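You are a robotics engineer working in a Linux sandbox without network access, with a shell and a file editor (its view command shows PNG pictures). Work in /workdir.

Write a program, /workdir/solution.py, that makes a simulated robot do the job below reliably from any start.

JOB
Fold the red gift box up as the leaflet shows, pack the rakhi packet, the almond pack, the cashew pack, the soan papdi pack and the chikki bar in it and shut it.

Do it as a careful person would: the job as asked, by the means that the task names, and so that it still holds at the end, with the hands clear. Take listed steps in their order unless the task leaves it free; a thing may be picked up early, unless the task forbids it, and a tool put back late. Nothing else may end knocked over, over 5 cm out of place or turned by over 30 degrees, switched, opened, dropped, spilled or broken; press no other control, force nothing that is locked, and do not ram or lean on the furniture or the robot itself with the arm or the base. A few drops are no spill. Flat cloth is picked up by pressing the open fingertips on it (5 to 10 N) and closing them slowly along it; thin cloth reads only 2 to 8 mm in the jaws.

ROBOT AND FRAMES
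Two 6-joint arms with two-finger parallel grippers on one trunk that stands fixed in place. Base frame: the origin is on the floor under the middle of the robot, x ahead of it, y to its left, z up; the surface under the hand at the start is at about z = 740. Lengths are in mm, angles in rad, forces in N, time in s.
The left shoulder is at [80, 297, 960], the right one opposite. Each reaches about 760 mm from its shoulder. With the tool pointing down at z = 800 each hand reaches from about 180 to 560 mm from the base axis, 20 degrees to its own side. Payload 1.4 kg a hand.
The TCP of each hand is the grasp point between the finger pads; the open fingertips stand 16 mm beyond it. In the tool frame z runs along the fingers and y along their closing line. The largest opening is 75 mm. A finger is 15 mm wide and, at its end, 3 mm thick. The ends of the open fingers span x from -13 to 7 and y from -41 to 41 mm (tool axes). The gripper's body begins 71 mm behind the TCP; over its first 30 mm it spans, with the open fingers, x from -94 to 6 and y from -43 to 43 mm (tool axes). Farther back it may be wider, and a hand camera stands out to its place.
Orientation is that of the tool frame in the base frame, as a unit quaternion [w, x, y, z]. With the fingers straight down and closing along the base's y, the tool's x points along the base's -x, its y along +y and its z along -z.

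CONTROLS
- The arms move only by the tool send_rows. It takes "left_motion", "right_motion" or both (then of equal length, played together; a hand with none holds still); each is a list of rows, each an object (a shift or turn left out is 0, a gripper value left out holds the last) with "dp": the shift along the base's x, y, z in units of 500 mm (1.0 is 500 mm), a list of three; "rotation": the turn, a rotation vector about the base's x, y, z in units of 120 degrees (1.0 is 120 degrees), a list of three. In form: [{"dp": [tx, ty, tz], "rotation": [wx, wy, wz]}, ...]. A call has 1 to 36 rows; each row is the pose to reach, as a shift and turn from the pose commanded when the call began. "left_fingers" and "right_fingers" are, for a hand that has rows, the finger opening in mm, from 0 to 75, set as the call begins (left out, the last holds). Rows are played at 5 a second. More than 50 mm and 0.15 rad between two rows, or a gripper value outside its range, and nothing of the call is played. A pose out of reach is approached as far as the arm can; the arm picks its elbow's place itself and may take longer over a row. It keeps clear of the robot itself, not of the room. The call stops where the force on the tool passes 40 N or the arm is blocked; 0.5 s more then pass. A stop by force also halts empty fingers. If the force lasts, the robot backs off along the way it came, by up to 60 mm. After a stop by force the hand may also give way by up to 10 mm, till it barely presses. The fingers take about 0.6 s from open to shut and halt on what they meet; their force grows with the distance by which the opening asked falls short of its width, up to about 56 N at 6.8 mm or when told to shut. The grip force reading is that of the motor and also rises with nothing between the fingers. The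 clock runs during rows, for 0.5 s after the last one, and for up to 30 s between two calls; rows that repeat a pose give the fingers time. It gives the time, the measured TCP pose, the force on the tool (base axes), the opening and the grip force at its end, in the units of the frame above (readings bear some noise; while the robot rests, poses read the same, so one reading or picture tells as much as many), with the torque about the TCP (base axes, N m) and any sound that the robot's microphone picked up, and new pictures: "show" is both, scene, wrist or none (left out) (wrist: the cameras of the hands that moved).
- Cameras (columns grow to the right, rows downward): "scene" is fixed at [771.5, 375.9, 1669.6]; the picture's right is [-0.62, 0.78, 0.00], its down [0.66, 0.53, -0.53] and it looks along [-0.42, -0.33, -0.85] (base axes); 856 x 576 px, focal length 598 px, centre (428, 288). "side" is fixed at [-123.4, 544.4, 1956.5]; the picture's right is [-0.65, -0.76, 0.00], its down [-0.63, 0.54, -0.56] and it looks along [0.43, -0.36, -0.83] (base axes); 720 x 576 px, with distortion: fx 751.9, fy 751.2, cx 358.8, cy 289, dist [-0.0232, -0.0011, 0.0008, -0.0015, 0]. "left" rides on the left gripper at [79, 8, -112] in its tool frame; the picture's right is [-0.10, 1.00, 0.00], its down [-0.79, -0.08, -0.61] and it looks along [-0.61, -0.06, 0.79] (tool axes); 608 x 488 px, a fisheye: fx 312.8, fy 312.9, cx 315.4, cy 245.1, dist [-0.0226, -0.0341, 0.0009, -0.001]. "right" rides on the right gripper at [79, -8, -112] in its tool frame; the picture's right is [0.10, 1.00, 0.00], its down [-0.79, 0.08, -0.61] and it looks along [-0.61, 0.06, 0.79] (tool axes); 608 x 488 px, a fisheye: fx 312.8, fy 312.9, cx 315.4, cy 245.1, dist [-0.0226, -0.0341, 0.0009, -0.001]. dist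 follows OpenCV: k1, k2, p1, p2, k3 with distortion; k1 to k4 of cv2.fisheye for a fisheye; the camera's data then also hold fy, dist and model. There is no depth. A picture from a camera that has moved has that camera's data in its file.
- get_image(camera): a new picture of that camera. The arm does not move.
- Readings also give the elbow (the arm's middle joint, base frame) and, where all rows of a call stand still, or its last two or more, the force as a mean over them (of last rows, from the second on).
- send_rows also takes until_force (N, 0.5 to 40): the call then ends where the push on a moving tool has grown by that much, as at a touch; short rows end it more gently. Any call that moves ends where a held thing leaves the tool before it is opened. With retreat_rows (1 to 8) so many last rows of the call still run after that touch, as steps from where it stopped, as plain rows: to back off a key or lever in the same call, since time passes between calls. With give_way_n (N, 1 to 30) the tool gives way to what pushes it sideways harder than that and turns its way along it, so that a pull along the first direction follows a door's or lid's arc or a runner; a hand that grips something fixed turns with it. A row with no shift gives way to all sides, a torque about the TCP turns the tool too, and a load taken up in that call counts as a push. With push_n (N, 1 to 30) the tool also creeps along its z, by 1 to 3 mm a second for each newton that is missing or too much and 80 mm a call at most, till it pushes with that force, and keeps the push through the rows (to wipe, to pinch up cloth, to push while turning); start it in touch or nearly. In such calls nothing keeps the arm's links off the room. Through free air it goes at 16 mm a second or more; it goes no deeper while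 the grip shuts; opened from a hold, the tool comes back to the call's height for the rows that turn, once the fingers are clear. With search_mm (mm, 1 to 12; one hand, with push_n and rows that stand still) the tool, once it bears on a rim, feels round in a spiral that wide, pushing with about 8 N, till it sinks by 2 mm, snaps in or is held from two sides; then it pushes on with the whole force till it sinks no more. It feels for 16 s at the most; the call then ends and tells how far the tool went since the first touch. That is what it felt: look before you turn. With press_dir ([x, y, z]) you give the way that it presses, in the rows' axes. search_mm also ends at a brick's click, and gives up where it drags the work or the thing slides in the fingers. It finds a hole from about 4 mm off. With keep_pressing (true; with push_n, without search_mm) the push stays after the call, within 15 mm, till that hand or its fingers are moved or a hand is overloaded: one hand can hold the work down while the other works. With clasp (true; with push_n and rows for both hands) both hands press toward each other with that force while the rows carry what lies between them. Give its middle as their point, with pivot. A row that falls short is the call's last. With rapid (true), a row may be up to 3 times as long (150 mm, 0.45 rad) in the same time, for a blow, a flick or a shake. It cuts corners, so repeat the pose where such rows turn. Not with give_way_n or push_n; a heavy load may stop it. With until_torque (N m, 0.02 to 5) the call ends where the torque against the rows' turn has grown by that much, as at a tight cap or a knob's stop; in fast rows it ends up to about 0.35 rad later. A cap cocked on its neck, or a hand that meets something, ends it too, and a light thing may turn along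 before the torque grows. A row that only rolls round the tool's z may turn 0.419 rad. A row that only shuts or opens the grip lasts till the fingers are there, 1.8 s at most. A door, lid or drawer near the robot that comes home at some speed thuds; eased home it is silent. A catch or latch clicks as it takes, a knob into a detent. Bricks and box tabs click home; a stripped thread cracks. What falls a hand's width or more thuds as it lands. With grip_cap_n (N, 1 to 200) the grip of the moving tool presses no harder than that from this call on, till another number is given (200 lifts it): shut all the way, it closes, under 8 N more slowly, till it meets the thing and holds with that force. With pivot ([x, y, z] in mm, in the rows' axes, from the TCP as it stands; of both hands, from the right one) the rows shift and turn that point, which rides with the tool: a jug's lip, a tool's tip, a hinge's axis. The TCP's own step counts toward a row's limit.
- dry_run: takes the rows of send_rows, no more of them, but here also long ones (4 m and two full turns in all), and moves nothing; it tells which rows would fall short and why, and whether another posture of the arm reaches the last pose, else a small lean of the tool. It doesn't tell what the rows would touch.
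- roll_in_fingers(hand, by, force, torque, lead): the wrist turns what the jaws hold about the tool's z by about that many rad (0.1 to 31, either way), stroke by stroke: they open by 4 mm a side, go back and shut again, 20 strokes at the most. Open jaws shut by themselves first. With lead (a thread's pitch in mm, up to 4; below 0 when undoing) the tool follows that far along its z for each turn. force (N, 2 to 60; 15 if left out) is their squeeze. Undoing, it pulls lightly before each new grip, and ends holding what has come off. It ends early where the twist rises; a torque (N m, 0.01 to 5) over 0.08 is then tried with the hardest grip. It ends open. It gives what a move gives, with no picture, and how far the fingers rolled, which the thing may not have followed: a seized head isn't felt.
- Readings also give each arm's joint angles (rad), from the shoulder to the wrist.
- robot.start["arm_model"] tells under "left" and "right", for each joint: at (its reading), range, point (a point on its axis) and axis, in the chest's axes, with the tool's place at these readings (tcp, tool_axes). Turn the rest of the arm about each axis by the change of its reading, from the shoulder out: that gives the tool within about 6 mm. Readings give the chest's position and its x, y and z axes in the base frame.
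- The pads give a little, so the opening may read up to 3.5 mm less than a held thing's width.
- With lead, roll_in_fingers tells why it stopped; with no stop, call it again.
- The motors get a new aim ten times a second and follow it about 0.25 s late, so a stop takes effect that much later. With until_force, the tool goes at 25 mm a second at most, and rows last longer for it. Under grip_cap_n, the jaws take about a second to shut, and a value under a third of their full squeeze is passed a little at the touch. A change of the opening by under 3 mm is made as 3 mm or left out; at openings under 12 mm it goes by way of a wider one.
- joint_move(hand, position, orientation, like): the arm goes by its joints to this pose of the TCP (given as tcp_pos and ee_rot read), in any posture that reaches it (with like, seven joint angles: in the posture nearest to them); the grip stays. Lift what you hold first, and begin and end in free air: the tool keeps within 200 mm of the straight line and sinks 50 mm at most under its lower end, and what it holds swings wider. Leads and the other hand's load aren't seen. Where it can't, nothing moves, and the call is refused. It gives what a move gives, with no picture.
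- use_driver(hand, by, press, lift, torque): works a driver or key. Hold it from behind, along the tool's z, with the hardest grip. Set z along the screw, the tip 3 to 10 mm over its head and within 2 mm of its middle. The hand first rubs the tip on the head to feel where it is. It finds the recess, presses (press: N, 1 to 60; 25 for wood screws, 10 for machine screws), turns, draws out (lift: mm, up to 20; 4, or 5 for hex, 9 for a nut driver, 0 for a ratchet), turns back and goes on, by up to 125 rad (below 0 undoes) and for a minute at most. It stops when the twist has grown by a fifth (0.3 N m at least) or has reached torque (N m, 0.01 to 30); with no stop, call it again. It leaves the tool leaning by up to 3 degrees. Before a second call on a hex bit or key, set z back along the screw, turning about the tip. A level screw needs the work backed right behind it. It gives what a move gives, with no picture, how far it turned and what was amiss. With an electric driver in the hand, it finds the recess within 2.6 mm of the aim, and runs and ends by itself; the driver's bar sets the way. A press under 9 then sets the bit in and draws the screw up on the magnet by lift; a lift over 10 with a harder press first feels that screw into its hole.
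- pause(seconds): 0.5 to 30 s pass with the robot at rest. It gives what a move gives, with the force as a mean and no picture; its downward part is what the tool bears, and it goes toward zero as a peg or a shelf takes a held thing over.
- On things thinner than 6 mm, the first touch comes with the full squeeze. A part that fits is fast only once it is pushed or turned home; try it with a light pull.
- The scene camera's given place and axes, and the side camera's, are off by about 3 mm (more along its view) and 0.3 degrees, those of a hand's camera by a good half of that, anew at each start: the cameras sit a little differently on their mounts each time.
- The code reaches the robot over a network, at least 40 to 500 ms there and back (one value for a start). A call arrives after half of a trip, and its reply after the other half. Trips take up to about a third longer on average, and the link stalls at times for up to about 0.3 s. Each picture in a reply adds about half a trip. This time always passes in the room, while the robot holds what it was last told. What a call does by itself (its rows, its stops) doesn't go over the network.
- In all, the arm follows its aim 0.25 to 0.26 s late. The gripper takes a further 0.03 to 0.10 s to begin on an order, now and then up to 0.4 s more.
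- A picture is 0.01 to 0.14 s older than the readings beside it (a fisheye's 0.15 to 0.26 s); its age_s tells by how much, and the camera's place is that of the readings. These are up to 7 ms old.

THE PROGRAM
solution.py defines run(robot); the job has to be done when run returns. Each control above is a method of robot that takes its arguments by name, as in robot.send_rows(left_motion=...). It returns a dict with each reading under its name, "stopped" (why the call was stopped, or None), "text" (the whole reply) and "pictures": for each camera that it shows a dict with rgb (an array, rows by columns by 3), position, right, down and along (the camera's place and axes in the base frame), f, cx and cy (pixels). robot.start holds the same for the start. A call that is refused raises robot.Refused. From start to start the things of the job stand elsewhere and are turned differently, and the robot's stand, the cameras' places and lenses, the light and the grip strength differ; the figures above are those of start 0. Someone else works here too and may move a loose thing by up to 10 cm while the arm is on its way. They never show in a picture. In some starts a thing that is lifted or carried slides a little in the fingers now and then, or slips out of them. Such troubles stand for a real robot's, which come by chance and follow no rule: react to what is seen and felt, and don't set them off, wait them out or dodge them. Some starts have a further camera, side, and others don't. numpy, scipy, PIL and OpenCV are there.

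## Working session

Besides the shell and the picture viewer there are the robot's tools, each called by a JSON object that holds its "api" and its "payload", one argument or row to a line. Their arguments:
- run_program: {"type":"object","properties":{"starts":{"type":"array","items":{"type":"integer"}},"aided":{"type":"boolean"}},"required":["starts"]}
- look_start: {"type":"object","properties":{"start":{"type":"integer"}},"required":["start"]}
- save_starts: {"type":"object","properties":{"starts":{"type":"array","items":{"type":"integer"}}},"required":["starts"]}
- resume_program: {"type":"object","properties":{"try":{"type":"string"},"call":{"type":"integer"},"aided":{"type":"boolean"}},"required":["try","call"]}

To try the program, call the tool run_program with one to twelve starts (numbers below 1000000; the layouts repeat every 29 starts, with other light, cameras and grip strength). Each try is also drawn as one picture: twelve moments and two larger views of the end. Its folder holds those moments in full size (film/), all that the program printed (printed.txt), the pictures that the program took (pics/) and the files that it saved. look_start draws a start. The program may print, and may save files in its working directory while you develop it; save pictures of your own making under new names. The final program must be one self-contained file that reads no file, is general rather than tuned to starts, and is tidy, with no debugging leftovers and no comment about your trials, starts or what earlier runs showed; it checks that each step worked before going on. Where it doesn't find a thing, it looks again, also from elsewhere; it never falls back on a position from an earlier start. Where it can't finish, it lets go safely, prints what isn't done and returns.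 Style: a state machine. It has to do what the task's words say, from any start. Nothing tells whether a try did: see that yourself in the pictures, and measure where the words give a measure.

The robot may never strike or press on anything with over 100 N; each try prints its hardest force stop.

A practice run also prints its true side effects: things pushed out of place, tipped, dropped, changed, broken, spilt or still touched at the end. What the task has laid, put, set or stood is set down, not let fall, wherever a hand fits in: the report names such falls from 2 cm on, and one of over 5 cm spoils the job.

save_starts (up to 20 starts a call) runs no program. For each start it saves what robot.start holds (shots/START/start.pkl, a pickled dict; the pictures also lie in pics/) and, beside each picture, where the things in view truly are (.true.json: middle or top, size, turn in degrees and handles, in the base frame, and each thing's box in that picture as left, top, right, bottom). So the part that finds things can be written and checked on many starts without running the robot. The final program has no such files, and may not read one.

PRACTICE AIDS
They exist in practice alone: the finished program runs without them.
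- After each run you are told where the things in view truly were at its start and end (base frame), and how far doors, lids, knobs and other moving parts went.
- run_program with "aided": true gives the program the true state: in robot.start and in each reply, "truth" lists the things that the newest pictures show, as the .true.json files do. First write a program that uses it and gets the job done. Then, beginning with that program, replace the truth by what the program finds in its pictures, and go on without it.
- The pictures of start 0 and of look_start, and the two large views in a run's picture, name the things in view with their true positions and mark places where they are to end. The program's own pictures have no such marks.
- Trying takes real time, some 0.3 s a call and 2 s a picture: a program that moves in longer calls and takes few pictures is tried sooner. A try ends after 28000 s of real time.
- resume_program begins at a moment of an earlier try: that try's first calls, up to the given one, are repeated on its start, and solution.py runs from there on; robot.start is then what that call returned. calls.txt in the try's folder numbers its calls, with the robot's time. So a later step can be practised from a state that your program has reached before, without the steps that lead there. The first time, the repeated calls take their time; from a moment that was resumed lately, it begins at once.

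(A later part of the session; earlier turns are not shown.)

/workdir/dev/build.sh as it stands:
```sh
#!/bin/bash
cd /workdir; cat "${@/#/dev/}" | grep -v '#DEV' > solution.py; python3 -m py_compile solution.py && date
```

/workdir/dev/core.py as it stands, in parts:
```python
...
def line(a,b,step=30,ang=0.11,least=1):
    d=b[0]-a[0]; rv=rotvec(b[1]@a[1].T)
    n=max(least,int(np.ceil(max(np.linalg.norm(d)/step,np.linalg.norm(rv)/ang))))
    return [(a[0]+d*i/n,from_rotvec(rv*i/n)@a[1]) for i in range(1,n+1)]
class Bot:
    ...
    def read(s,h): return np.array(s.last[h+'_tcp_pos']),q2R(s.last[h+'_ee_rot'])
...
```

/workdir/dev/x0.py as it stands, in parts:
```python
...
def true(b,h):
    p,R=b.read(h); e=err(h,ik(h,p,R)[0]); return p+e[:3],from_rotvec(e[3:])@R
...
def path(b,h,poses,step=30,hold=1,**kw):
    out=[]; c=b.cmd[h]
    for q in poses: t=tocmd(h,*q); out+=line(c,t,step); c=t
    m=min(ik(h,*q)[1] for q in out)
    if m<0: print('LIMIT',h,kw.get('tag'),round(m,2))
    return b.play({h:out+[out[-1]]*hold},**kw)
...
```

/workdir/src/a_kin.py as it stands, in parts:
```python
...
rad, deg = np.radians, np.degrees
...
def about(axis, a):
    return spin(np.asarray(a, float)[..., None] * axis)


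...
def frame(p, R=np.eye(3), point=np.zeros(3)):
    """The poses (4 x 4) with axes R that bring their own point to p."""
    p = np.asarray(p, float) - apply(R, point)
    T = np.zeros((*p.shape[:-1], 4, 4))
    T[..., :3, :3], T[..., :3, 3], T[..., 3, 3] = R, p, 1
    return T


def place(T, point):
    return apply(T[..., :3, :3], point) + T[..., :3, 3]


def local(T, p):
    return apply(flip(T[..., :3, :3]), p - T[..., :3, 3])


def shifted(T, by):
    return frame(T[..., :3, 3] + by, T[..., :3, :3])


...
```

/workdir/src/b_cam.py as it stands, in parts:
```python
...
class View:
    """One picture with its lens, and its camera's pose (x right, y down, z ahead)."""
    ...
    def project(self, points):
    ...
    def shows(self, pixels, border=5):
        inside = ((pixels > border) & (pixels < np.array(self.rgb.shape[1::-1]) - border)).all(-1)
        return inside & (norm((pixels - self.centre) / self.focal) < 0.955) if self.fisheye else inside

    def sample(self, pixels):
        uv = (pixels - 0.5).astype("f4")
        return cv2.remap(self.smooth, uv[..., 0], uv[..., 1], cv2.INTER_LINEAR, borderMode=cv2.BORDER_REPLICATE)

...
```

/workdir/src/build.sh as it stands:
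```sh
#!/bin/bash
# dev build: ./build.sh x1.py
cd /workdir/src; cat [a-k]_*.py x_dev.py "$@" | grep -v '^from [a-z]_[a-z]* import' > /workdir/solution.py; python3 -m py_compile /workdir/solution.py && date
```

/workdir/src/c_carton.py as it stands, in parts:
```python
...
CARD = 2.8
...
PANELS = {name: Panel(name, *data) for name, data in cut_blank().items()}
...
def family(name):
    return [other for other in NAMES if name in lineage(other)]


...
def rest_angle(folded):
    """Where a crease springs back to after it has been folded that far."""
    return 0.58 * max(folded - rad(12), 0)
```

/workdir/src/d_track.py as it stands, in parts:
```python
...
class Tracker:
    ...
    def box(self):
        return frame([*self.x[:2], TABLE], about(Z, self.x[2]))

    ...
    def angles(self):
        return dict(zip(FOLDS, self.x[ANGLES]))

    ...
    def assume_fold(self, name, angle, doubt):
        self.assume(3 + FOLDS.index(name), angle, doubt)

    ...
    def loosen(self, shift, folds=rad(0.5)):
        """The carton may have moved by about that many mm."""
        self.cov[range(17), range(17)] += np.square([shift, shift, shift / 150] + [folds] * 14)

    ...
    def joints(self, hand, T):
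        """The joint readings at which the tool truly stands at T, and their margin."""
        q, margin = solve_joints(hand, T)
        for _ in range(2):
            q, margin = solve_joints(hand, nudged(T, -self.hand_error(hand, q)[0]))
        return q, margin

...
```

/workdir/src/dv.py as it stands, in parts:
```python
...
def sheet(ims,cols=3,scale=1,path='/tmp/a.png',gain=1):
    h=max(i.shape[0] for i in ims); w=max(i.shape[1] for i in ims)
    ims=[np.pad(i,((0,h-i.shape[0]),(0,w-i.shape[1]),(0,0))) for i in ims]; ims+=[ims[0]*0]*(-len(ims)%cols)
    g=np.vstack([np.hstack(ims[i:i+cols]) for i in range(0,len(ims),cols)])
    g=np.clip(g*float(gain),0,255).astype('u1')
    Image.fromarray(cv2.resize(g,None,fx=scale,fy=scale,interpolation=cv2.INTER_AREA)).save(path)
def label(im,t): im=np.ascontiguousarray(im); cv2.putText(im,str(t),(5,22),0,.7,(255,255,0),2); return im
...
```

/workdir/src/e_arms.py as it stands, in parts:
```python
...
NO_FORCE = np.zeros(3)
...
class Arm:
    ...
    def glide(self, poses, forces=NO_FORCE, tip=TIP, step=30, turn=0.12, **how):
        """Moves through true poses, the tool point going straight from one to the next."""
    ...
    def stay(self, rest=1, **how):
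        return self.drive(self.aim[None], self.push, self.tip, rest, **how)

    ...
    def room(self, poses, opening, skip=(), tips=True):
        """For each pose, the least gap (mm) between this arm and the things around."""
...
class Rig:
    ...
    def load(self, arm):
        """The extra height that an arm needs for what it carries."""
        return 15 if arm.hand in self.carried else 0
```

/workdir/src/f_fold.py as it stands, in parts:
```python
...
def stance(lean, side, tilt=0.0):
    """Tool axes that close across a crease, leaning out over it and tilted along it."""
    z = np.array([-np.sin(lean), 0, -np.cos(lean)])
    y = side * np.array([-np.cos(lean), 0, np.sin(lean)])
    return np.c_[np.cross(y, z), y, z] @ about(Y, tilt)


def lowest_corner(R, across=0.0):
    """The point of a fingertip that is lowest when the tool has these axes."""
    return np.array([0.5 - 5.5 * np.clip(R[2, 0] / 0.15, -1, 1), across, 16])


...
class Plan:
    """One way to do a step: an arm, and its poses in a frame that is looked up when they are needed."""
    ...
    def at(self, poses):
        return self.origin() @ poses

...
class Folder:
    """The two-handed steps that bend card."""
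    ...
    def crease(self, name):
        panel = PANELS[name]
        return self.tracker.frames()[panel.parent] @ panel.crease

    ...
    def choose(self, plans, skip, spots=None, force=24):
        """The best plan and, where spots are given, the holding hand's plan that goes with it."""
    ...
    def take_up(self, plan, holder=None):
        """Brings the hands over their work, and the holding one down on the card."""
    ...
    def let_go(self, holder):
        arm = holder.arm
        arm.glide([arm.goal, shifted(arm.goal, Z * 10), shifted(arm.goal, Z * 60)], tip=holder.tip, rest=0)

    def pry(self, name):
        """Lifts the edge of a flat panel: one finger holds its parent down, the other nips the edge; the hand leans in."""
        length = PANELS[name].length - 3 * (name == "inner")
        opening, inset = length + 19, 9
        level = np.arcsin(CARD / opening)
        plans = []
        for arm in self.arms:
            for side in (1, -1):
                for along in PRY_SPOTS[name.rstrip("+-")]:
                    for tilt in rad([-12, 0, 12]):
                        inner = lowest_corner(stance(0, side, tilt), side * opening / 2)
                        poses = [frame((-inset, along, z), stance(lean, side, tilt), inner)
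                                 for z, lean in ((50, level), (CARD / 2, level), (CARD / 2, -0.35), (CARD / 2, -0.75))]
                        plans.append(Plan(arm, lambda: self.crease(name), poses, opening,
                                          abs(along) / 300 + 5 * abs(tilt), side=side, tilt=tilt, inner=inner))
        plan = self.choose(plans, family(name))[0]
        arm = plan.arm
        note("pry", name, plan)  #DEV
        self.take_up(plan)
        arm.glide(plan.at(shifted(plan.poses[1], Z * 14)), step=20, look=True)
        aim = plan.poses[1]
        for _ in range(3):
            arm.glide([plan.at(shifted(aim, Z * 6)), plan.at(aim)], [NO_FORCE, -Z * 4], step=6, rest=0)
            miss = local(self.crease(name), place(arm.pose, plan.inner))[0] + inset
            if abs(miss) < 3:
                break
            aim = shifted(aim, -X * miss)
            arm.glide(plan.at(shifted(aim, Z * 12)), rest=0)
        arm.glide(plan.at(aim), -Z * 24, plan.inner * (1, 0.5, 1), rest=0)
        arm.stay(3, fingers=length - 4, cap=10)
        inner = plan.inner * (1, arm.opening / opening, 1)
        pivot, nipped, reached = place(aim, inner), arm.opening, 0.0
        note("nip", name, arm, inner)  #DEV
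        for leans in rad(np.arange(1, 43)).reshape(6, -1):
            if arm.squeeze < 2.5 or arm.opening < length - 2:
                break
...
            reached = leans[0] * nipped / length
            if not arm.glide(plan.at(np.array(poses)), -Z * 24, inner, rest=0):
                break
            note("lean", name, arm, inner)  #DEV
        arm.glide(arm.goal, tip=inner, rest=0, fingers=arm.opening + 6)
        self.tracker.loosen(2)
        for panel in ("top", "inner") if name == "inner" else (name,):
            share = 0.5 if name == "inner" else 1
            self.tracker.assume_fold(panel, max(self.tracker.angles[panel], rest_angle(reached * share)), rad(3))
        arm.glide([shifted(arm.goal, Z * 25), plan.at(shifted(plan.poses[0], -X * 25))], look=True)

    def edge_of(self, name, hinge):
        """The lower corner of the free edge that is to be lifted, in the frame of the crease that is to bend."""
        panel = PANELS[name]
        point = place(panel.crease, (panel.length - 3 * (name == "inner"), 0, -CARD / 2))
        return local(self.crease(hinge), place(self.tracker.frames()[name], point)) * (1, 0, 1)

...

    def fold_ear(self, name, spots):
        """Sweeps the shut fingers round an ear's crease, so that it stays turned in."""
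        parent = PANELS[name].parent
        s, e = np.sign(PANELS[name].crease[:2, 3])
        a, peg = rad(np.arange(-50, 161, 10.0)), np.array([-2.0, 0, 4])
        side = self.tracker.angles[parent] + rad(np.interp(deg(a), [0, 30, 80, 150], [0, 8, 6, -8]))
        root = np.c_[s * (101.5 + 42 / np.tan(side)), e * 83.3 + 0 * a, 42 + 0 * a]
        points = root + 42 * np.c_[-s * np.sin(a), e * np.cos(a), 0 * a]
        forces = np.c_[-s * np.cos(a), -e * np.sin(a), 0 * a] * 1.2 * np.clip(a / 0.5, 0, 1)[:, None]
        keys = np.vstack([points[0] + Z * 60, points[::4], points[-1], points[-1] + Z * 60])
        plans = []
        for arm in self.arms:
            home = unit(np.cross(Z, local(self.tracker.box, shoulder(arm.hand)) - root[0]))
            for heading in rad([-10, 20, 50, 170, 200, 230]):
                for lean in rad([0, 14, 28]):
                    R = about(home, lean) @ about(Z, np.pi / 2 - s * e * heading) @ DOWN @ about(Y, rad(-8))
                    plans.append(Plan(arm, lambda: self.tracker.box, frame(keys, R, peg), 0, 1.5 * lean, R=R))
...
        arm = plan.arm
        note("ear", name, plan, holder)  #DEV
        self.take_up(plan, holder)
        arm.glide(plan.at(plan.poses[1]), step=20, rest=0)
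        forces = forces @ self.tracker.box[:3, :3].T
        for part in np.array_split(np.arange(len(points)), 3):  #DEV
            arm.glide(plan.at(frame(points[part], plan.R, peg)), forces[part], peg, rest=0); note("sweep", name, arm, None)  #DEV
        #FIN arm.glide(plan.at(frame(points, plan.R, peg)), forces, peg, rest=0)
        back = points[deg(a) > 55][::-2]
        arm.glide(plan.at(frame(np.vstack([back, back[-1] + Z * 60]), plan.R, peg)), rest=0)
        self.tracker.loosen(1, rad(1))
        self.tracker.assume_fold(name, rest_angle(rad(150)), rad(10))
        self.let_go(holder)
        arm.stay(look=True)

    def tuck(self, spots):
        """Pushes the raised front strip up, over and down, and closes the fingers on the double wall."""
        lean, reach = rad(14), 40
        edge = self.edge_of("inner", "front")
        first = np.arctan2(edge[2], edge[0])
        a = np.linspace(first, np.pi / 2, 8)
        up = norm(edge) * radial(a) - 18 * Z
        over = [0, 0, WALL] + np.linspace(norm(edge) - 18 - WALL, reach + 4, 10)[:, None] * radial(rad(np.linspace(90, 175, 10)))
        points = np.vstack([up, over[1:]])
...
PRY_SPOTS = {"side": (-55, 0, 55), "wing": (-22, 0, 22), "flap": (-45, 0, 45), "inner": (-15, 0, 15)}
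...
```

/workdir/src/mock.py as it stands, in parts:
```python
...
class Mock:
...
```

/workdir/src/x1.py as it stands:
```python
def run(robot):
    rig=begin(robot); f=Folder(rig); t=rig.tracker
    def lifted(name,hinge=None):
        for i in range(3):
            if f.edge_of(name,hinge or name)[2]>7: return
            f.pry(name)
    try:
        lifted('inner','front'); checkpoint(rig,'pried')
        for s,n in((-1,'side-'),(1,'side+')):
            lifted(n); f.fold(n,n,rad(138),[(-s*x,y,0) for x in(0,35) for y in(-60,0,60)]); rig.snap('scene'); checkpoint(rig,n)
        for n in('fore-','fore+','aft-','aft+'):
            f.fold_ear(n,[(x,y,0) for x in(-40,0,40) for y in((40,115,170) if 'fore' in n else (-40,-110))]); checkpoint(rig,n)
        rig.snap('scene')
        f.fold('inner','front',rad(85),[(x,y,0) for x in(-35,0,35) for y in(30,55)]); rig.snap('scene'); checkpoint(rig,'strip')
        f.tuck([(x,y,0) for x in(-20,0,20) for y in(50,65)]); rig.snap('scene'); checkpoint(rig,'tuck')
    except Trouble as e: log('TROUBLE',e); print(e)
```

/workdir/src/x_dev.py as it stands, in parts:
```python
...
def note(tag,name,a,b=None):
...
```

```bash
cd /workdir/src; python3 - <<'E'
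s=open('f_fold.py').read()
i=s.index('    def pry(self'); j=s.index('    def edge_of')
s=s[:i]+'''    def pry(self, name):
        """Lifts the edge of a flat panel: one finger holds its parent down, the other nips the edge; the hand leans in."""
        length = PANELS[name].length - 3 * (name == "inner")
        opening = length + 7
        level = np.arcsin(CARD / opening)
        plans = []
        for arm in self.arms:
            for side in (1, -1):
                for tilt in rad([-12, 0, 12]):
                    outer = lowest_corner(stance(0, side, tilt), -side * opening / 2)
                    for along in PRY_SPOTS[name.rstrip("+-")]:
                        edge = np.array([length, along, -CARD / 2])
                        keys = [((9, 0, 45), rad(9)), ((9, 0, 0), rad(9)), ((-1.5, 0, 0), rad(9)), ((-1.5, 0, 0), level),
                                ((-18, 0, 42), -0.75)]
                        poses = [frame(edge + way, stance(lean, side, tilt), outer) for way, lean in keys]
                        plans.append(Plan(arm, lambda: self.crease(name), poses, opening,
                                          abs(along) / 300 + 5 * abs(tilt), side=side, tilt=tilt, outer=outer))
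        plan = self.choose(plans, family(name))[0]
        arm, outer, inner = plan.arm, plan.outer, plan.outer * (1, -1, 1)
        note("pry", name, plan)  #DEV
        self.take_up(plan)
        arm.glide(plan.at(shifted(plan.poses[1], Z * 14)), step=20, look=True)
        inward = -self.crease(name)[:3, 0]
        arm.glide(plan.at(np.array([shifted(plan.poses[1], Z * 5), *plan.poses[1:3]])),
                  [NO_FORCE, -Z * 2.5, -Z * 2.5 + inward], outer, step=4, rest=0)
        aim = plan.poses[3]
        for _ in range(2):
            short = local(self.crease(name), place(arm.pose, outer))[0] - length + 1
            note("edge", name, arm, outer)  #DEV
            if short < 0.5:
                break
            arm.glide(shifted(arm.goal, inward * (short + 1)), arm.push, outer, rest=0)
        aim = shifted(aim, X * np.clip(short, -5, 0))
        arm.glide(plan.at(aim), -Z * 3, outer, turn=0.05, rest=0)
        arm.glide(plan.at(aim), -Z * 24, inner * (1, 0.7, 1), rest=0)
        note("press", name, arm, outer)  #DEV
        arm.stay(2, fingers=length - 4, cap=10)
        pivot, reached = place(aim, inner), 0.0
        note("nip", name, arm, outer)  #DEV
        for leans in rad(np.arange(1, 43)).reshape(6, -1):
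            poses = [frame(pivot, stance(level - lean, plan.side, plan.tilt), inner) for lean in leans]
            whole = arm.glide(plan.at(np.array(poses)), -Z * 24, inner, rest=0)
            note("lean", name, arm, inner)  #DEV
            if not whole or arm.squeeze < 2.5 or arm.opening < length - 2:
                break
            reached = leans[-1] * 1.1
        arm.glide(arm.goal, tip=inner, rest=0, fingers=arm.opening + 6)
        self.tracker.loosen(2.5)
        for panel in ("top", "inner") if name == "inner" else (name,):
            share = 0.5 if name == "inner" else 1
            self.tracker.assume_fold(panel, max(self.tracker.angles[panel], rest_angle(reached * share)), rad(3))
        arm.glide([shifted(arm.goal, Z * 25), plan.at(shifted(plan.poses[0], -X * 15))], look=True)

'''+s[j:]
i=s.index('    def fold_ear(self'); j=s.index('    def tuck')
s=s[:i]+'''    def fold_ear(self, name, spots):
        """Sweeps a finger round an ear's crease, low down so that the side keeps its angle, till the ear stays in."""
        parent = PANELS[name].parent
        s, e = np.sign(PANELS[name].crease[:2, 3])
        a = np.arange(min(self.tracker.angles[name], 0) - rad(25), rad(165), rad(10))
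        points = np.array([s * 104, e * 83.3, 11]) + 44 * np.c_[-s * np.sin(a), e * np.cos(a), 0 * a]
        points[:, 0] += s * 14 * np.clip(1 - (a - a[0]) / rad(30), 0, 1)
        forces = np.c_[-s * np.cos(a), -e * np.sin(a), 0 * a] * 1.5 * np.clip(a / 0.5, 0, 1)[:, None]
        keys = np.vstack([points[0] + Z * 70, points[::4], points[-1], points[-8] + Z * 70])
        plans = []
        for arm in self.arms:
            for heading in rad([-35, -18, 0, 18, 35]):
                for tilt in rad([0, 12, 24]):
                    R = about(Z, (s < 0) * np.pi + heading) @ stance(rad(10), s * e, tilt)
                    tip = np.array([6, -s * e * 37.5, 16])
                    plans.append(Plan(arm, lambda: self.tracker.box, frame(keys, R, tip), 75,
                                      abs(heading) + abs(tilt - 0.2), R=R, tip=tip))
        plan, holder = self.choose(plans, [name] + family(parent), spots, 16)
        arm = plan.arm
        note("ear", name, plan, holder)  #DEV

        def poses(points):
            return plan.at(frame(points, plan.R, plan.tip))

        self.take_up(plan, holder)
        arm.glide(poses(points[0] + Z * 25), step=20, look=True)
        forces = forces @ self.tracker.box[:3, :3].T
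        for part in np.array_split(np.arange(len(points)), 5):  #DEV
            arm.glide(poses(points[part]), forces[part], plan.tip, step=12, rest=0); note("sweep", name, arm, None)  #DEV
        #FIN arm.glide(poses(points), forces, plan.tip, step=12, rest=0)
        back = points[deg(a) > 50][::-2]
        arm.glide(poses(np.vstack([back, back[-1] + Z * 70])), tip=plan.tip, rest=0)
        self.tracker.loosen(1, rad(1))
        self.tracker.assume_fold(name, rest_angle(rad(150)), rad(10))
        self.let_go(holder)
        arm.stay(look=True)

'''+s[j:]
open('f_fold.py','w').write(s)
E
python3 - <<'E'
import sys; sys.path.insert(0,'/workdir/src')
from f_fold import *
np.set_printoptions(precision=2,suppress=True)
for s in(1,-1):
  for e in(1,-1): R=about(Z,(s<0)*np.pi)@stance(rad(10),s*e,rad(20)); print(s,e,'x',R[:,0],'z',R[:,2],'outer',R@[0,-s*e,0])
import json,glob
for n in range(29):
    b=json.load(open(glob.glob(f'/workdir/shots/{n}/pics/*scene*.true.json')[0]))['things'][0]; print(n,b['centre'][:2],b['yaw']%360,end=' | ')
E
```

```text
1 1 x [ 0.06 -0.94  0.34] z [-0.16 -0.34 -0.93] outer [ 0.98  0.   -0.17]
1 -1 x [0.06 0.94 0.34] z [-0.16  0.34 -0.93] outer [ 0.98  0.   -0.17]
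-1 1 x [-0.06 -0.94  0.34] z [ 0.16 -0.34 -0.93] outer [-0.98 -0.   -0.17]
-1 -1 x [-0.06  0.94  0.34] z [ 0.16  0.34 -0.93] outer [-0.98 -0.   -0.17]
0 [366.0, 102.0] 195.0 | 1 [479.0, 5.0] 179.0 | 2 [480.0, 141.0] 149.0 | 3 [471.0, 51.0] 192.0 | 4 [511.0, 121.0] 194.0 | 5 [414.0, 66.0] 195.0 | 6 [408.0, 64.0] 173.0 | 7 [449.0, 114.0] 196.0 | 8 [331.0, -85.0] 201.0 | 9 [505.0, 154.0] 185.0 | 10 [482.0, 2.0] 169.0 | 11 [498.0, 4.0] 142.0 | 12 [408.0, 62.0] 190.0 | 13 [525.0, 55.0] 149.0 | 14 [339.0, -27.0] 181.0 | 15 [422.0, 10.0] 143.0 | 16 [359.0, 44.0] 175.0 | 17 [428.0, 186.0] 200.0 | 18 [460.0, -51.0] 191.0 | 19 [517.0, 60.0] 160.0 | 20 [445.0, -209.0] 20.0 | 21 [347.0, -49.0] 173.0 | 22 [378.0, 106.0] 195.0 | 23 [495.0, 80.0] 180.0 | 24 [433.0, 74.0] 158.0 | 25 [495.0, -93.0] 166.0 | 26 [345.0, 7.0] 191.0 | 27 [435.0, 98.0] 187.0 | 28 [363.0, 148.0] 176.0 | 
```

```bash
cd /workdir/src; sed -i 's/rad(138)/rad(153)/' x1.py; ./build.sh x1.py; for s in 12 6; do python3 mock.py $s; grep -E 't=|TROUB' /tmp/m/out.txt | cut -c1-130; done
```

```text
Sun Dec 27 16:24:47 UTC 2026
the hands cannot get at aft-
cpu 2.436904191970825
0 t=0 PRY inner left score 1.48 at [  -0. -181.   20.] z [0.03, -0.16, -0.99] x [-1.0, -0.2, 0.0] 
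14 t=27 PRY side- left score -0.46 at [-137.  -53.   21.] z [-0.11, -0.23, -0.97] x [0.2, -1.0, 0.2] 
28 t=56 FOLD side- left score 0.66 at [-132.  -52.   31.] z [-0.07, -0.49, -0.87] x [-0.2, 0.9, -0.5] | right score 2.74 at [36. 5
40 t=85 PRY side+ left score 1.10 at [136. -54.  21.] z [0.15, 0.03, -0.99] x [-0.2, 1.0, 0.0] 
55 t=115 FOLD side+ right score 0.85 at [132.  52.  31.] z [0.07, 0.49, -0.87] x [0.2, -0.9, -0.5] | left score 2.26 at [-36. -62.
67 t=142 EAR fore- left score 0.98 at [-107. -143.   32.] z [-0.2, -0.18, -0.96] x [-0.1, -1.0, 0.2] | right score 3.22 at [ 41. 1
79 t=168 EAR fore+ left score 0.80 at [ 101. -121.   32.] z [0.14, -0.23, -0.96] x [-0.2, -1.0, 0.2] | right score 3.30 at [ 41. 1
91 TROUBLE the hands cannot get at aft-
the hands cannot get at side-
cpu 0.5125265121459961
0 t=0 PRY inner left score 1.50 at [  -0. -181.   20.] z [-0.02, -0.16, -0.99] x [-1.0, 0.1, 0.0] 
14 TROUBLE the hands cannot get at side-
```

```bash
cd /workdir/src; sed -i 's/keys = \[((9, 0, 45), rad(9)), ((9, 0, 0), rad(9)), ((-1.5, 0, 0), rad(9)), ((-1.5, 0, 0), level),/keys = [((0, 0, 45), 0), ((7, 0, 0), rad(6)), ((-1.5, 0, 0), rad(6)), ((-1.5, 0, 0), level),/; s/for tilt in rad(\[-12, 0, 12\]):/for tilt in rad([-24, -12, 0, 12, 24]):/' f_fold.py; ./build.sh x1.py; for s in 12 6 16 22 26 5; do echo $s; python3 mock.py $s; grep -E 't=|TROUB' /tmp/m/out.txt | cut -d' ' -f3-7 | tr '\n' ';'; echo; done
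```

```text
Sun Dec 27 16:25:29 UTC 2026
12
the hands cannot get at aft-
cpu 3.186765670776367
PRY inner left score 1.47;PRY side- left score -0.23;FOLD side- left score 0.86;PRY side+ left score 1.12;FOLD side+ right score 0.85;EAR fore- left score 0.98;EAR fore+ left score 0.80;the hands cannot get at;
6
the hands cannot get at side-
cpu 0.9863336086273193
PRY inner left score 1.50;PRY side- left score -0.45;the hands cannot get at;
16
the hands cannot get at side+
cpu 1.5272932052612305
PRY inner left score 1.49;PRY side- left score 1.14;FOLD side- left score 1.05;PRY side+ left score -1.71;the hands cannot get at;
22
the hands cannot get at aft-
cpu 2.3249123096466064
PRY inner left score 1.40;PRY side- left score 1.24;FOLD side- left score 0.94;PRY side+ left score 1.26;FOLD side+ right score 0.41;EAR fore- left score 0.99;EAR fore+ left score 0.67;the hands cannot get at;
26
the hands cannot get at side+
cpu 1.9189059734344482
PRY inner left score 1.15;PRY side- left score 0.95;FOLD side- left score 0.93;the hands cannot get at;
5
the hands cannot get at aft-
cpu 4.608072280883789
PRY inner left score 1.15;PRY side- left score -0.34;FOLD side- left score 0.87;PRY side+ left score 0.89;FOLD side+ right score 0.85;EAR fore- left score 0.94;EAR fore+ left score 0.65;the hands cannot get at;
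```

```bash
cd /workdir/src; cat > t2.py <<'E'
from mock import *
os.chdir('/tmp/m')
C0=S.Folder.choose
def choose(self,plans,skip,spots=None,force=24):
    try: return C0(self,plans,skip,spots,force)
    except S.Trouble:
        rows=[]
        for p in plans:
            P=p.at(p.poses); q,m=self.tracker.joints(p.arm.hand,P); jm=np.minimum(q-S.LOW,S.HIGH-q).min(0); room=p.arm.room(P,p.opening,skip,tips=False)
            rows.append((min(m.min(),room.min()/100),p.arm.hand,'m',(m*100).round(),'j',jm.argmin(),round(jm.min(),2),'room',room.min().round(),'z',P[1,:3,2].round(2).tolist(),'x',P[1,:3,0].round(1).tolist()))
        for r in sorted(rows,key=lambda r:-r[0])[:5]: print(*r[1:])
        raise
S.Folder.choose=choose
S.run(Mock(int(sys.argv[1])))
E
for s in 22 6 16; do python3 t2.py $s; done
```

```text
right m [  0.   0.  -1.  -6. -13. -19. -20. -13.] j 5 -0.2 room 14.0 z [-0.14, 0.41, -0.9] x [0.1, 0.9, 0.4]
right m [-20. -10.  -3.  -8. -14. -19. -20. -14.] j 5 -0.2 room 14.0 z [-0.16, 0.22, -0.96] x [0.1, 1.0, 0.2]
right m [-37. -30.  14.  33.  26.  21.   3.  26.] j 3 -0.13 room 14.0 z [-0.26, 0.35, -0.9] x [-0.2, 0.9, 0.4]
right m [-50. -39.  -7. -12. -18. -22. -23. -18.] j 5 -0.22 room 14.0 z [-0.17, 0.01, -0.98] x [0.1, 1.0, 0.0]
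right m [-50. -41.   3.  25.  21.   7. -16.  14.] j 3 -0.17 room 14.0 z [-0.22, 0.16, -0.96] x [-0.2, 1.0, 0.2]
the hands cannot get at aft-
left m [ 1.  3. 19. 31. 44. 44. 43. 43.] j 3 0.22 room 14.0 z [-0.21, -0.45, -0.87] x [-0.0, -0.9, 0.5]
left m [-0.  2. 18. 30. 32. 31. 30. 30.] j 3 0.26 room 14.0 z [-0.21, -0.45, -0.87] x [-0.0, -0.9, 0.5]
left m [-6. -4. 12. 22. 20. 19. 18. 17.] j 5 0.17 room 14.0 z [-0.21, -0.45, -0.87] x [-0.0, -0.9, 0.5]
left m [-9. -5. 11. 22. 36. 36. 35. 35.] j 3 -0.01 room 14.0 z [-0.2, -0.22, -0.96] x [-0.1, -1.0, 0.2]
right m [ -3.  -3.  -5.  -6.  -8. -11. -13. -15.] j 5 -0.15 room 14.0 z [-0.1, 0.48, -0.87] x [0.2, 0.9, 0.5]
the hands cannot get at side-
left m [16. 16. 19. 20. 23. 25. 27. 29.] j 5 0.16 room -7.0 z [0.11, -0.48, -0.87] x [-0.2, -0.9, 0.5]
left m [-1. -1.  3.  5.  9. 12. 15. 17.] j 5 -0.01 room -10.0 z [0.14, -0.26, -0.96] x [-0.1, -1.0, 0.2]
left m [-8. -8. -4. -1.  3.  6.  9. 11.] j 5 -0.08 room -11.0 z [0.11, -0.48, -0.87] x [-0.2, -0.9, 0.5]
left m [38. 31. 36. 42. 51. 59. 65. 69.] j 2 0.31 room -13.0 z [0.11, -0.48, -0.87] x [0.2, 0.9, -0.5]
left m [ 74.  68.  72.  77.  84.  91.  96. 100.] j 2 0.68 room -13.0 z [0.17, -0.02, -0.98] x [0.1, 1.0, 0.0]
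the hands cannot get at side+
```

```bash
cd /workdir/src; cat > t3.py <<'E'
from dv import *
import json
xs=np.arange(900,100,-3.); ys=np.arange(650,-650,-3.); Yg,Xg=np.meshgrid(ys,xs); P=np.stack([Xg,Yg,0*Xg+740],-1)
ims=[]
for s in range(int(sys.argv[1]),int(sys.argv[2])):
    D=pickle.load(open(f'../shots/{s}/start.pkl','rb'))['pictures']; out=np.zeros((*Xg.shape,3),'f4')
    for c in('scene','side'):
        v=View(c,D[c]); uv=v.project(P); im=v.sample(uv)*v.shows(uv,1)[...,None]
        im*=150/np.percentile(im.max(2),85); g=im.max(2); g=np.where(g>190,40,g); o=out.max(2); o=np.where(o>190,40,o)
        m=g>o+(0 if c=='scene' else 25); out[m]=im[m]
    out=np.clip(out,0,255).astype('u1')
    for x in(200,300,400,500,600,700):
        for a in(0,205,415): cv2.line(out,(a,int((900-x)/3)),(a+18,int((900-x)/3)),(0,255,255))
    ims.append(label(out,s))
sheet(ims,4)
E
python3 t3.py 0 16
```

```text
(no output)
```

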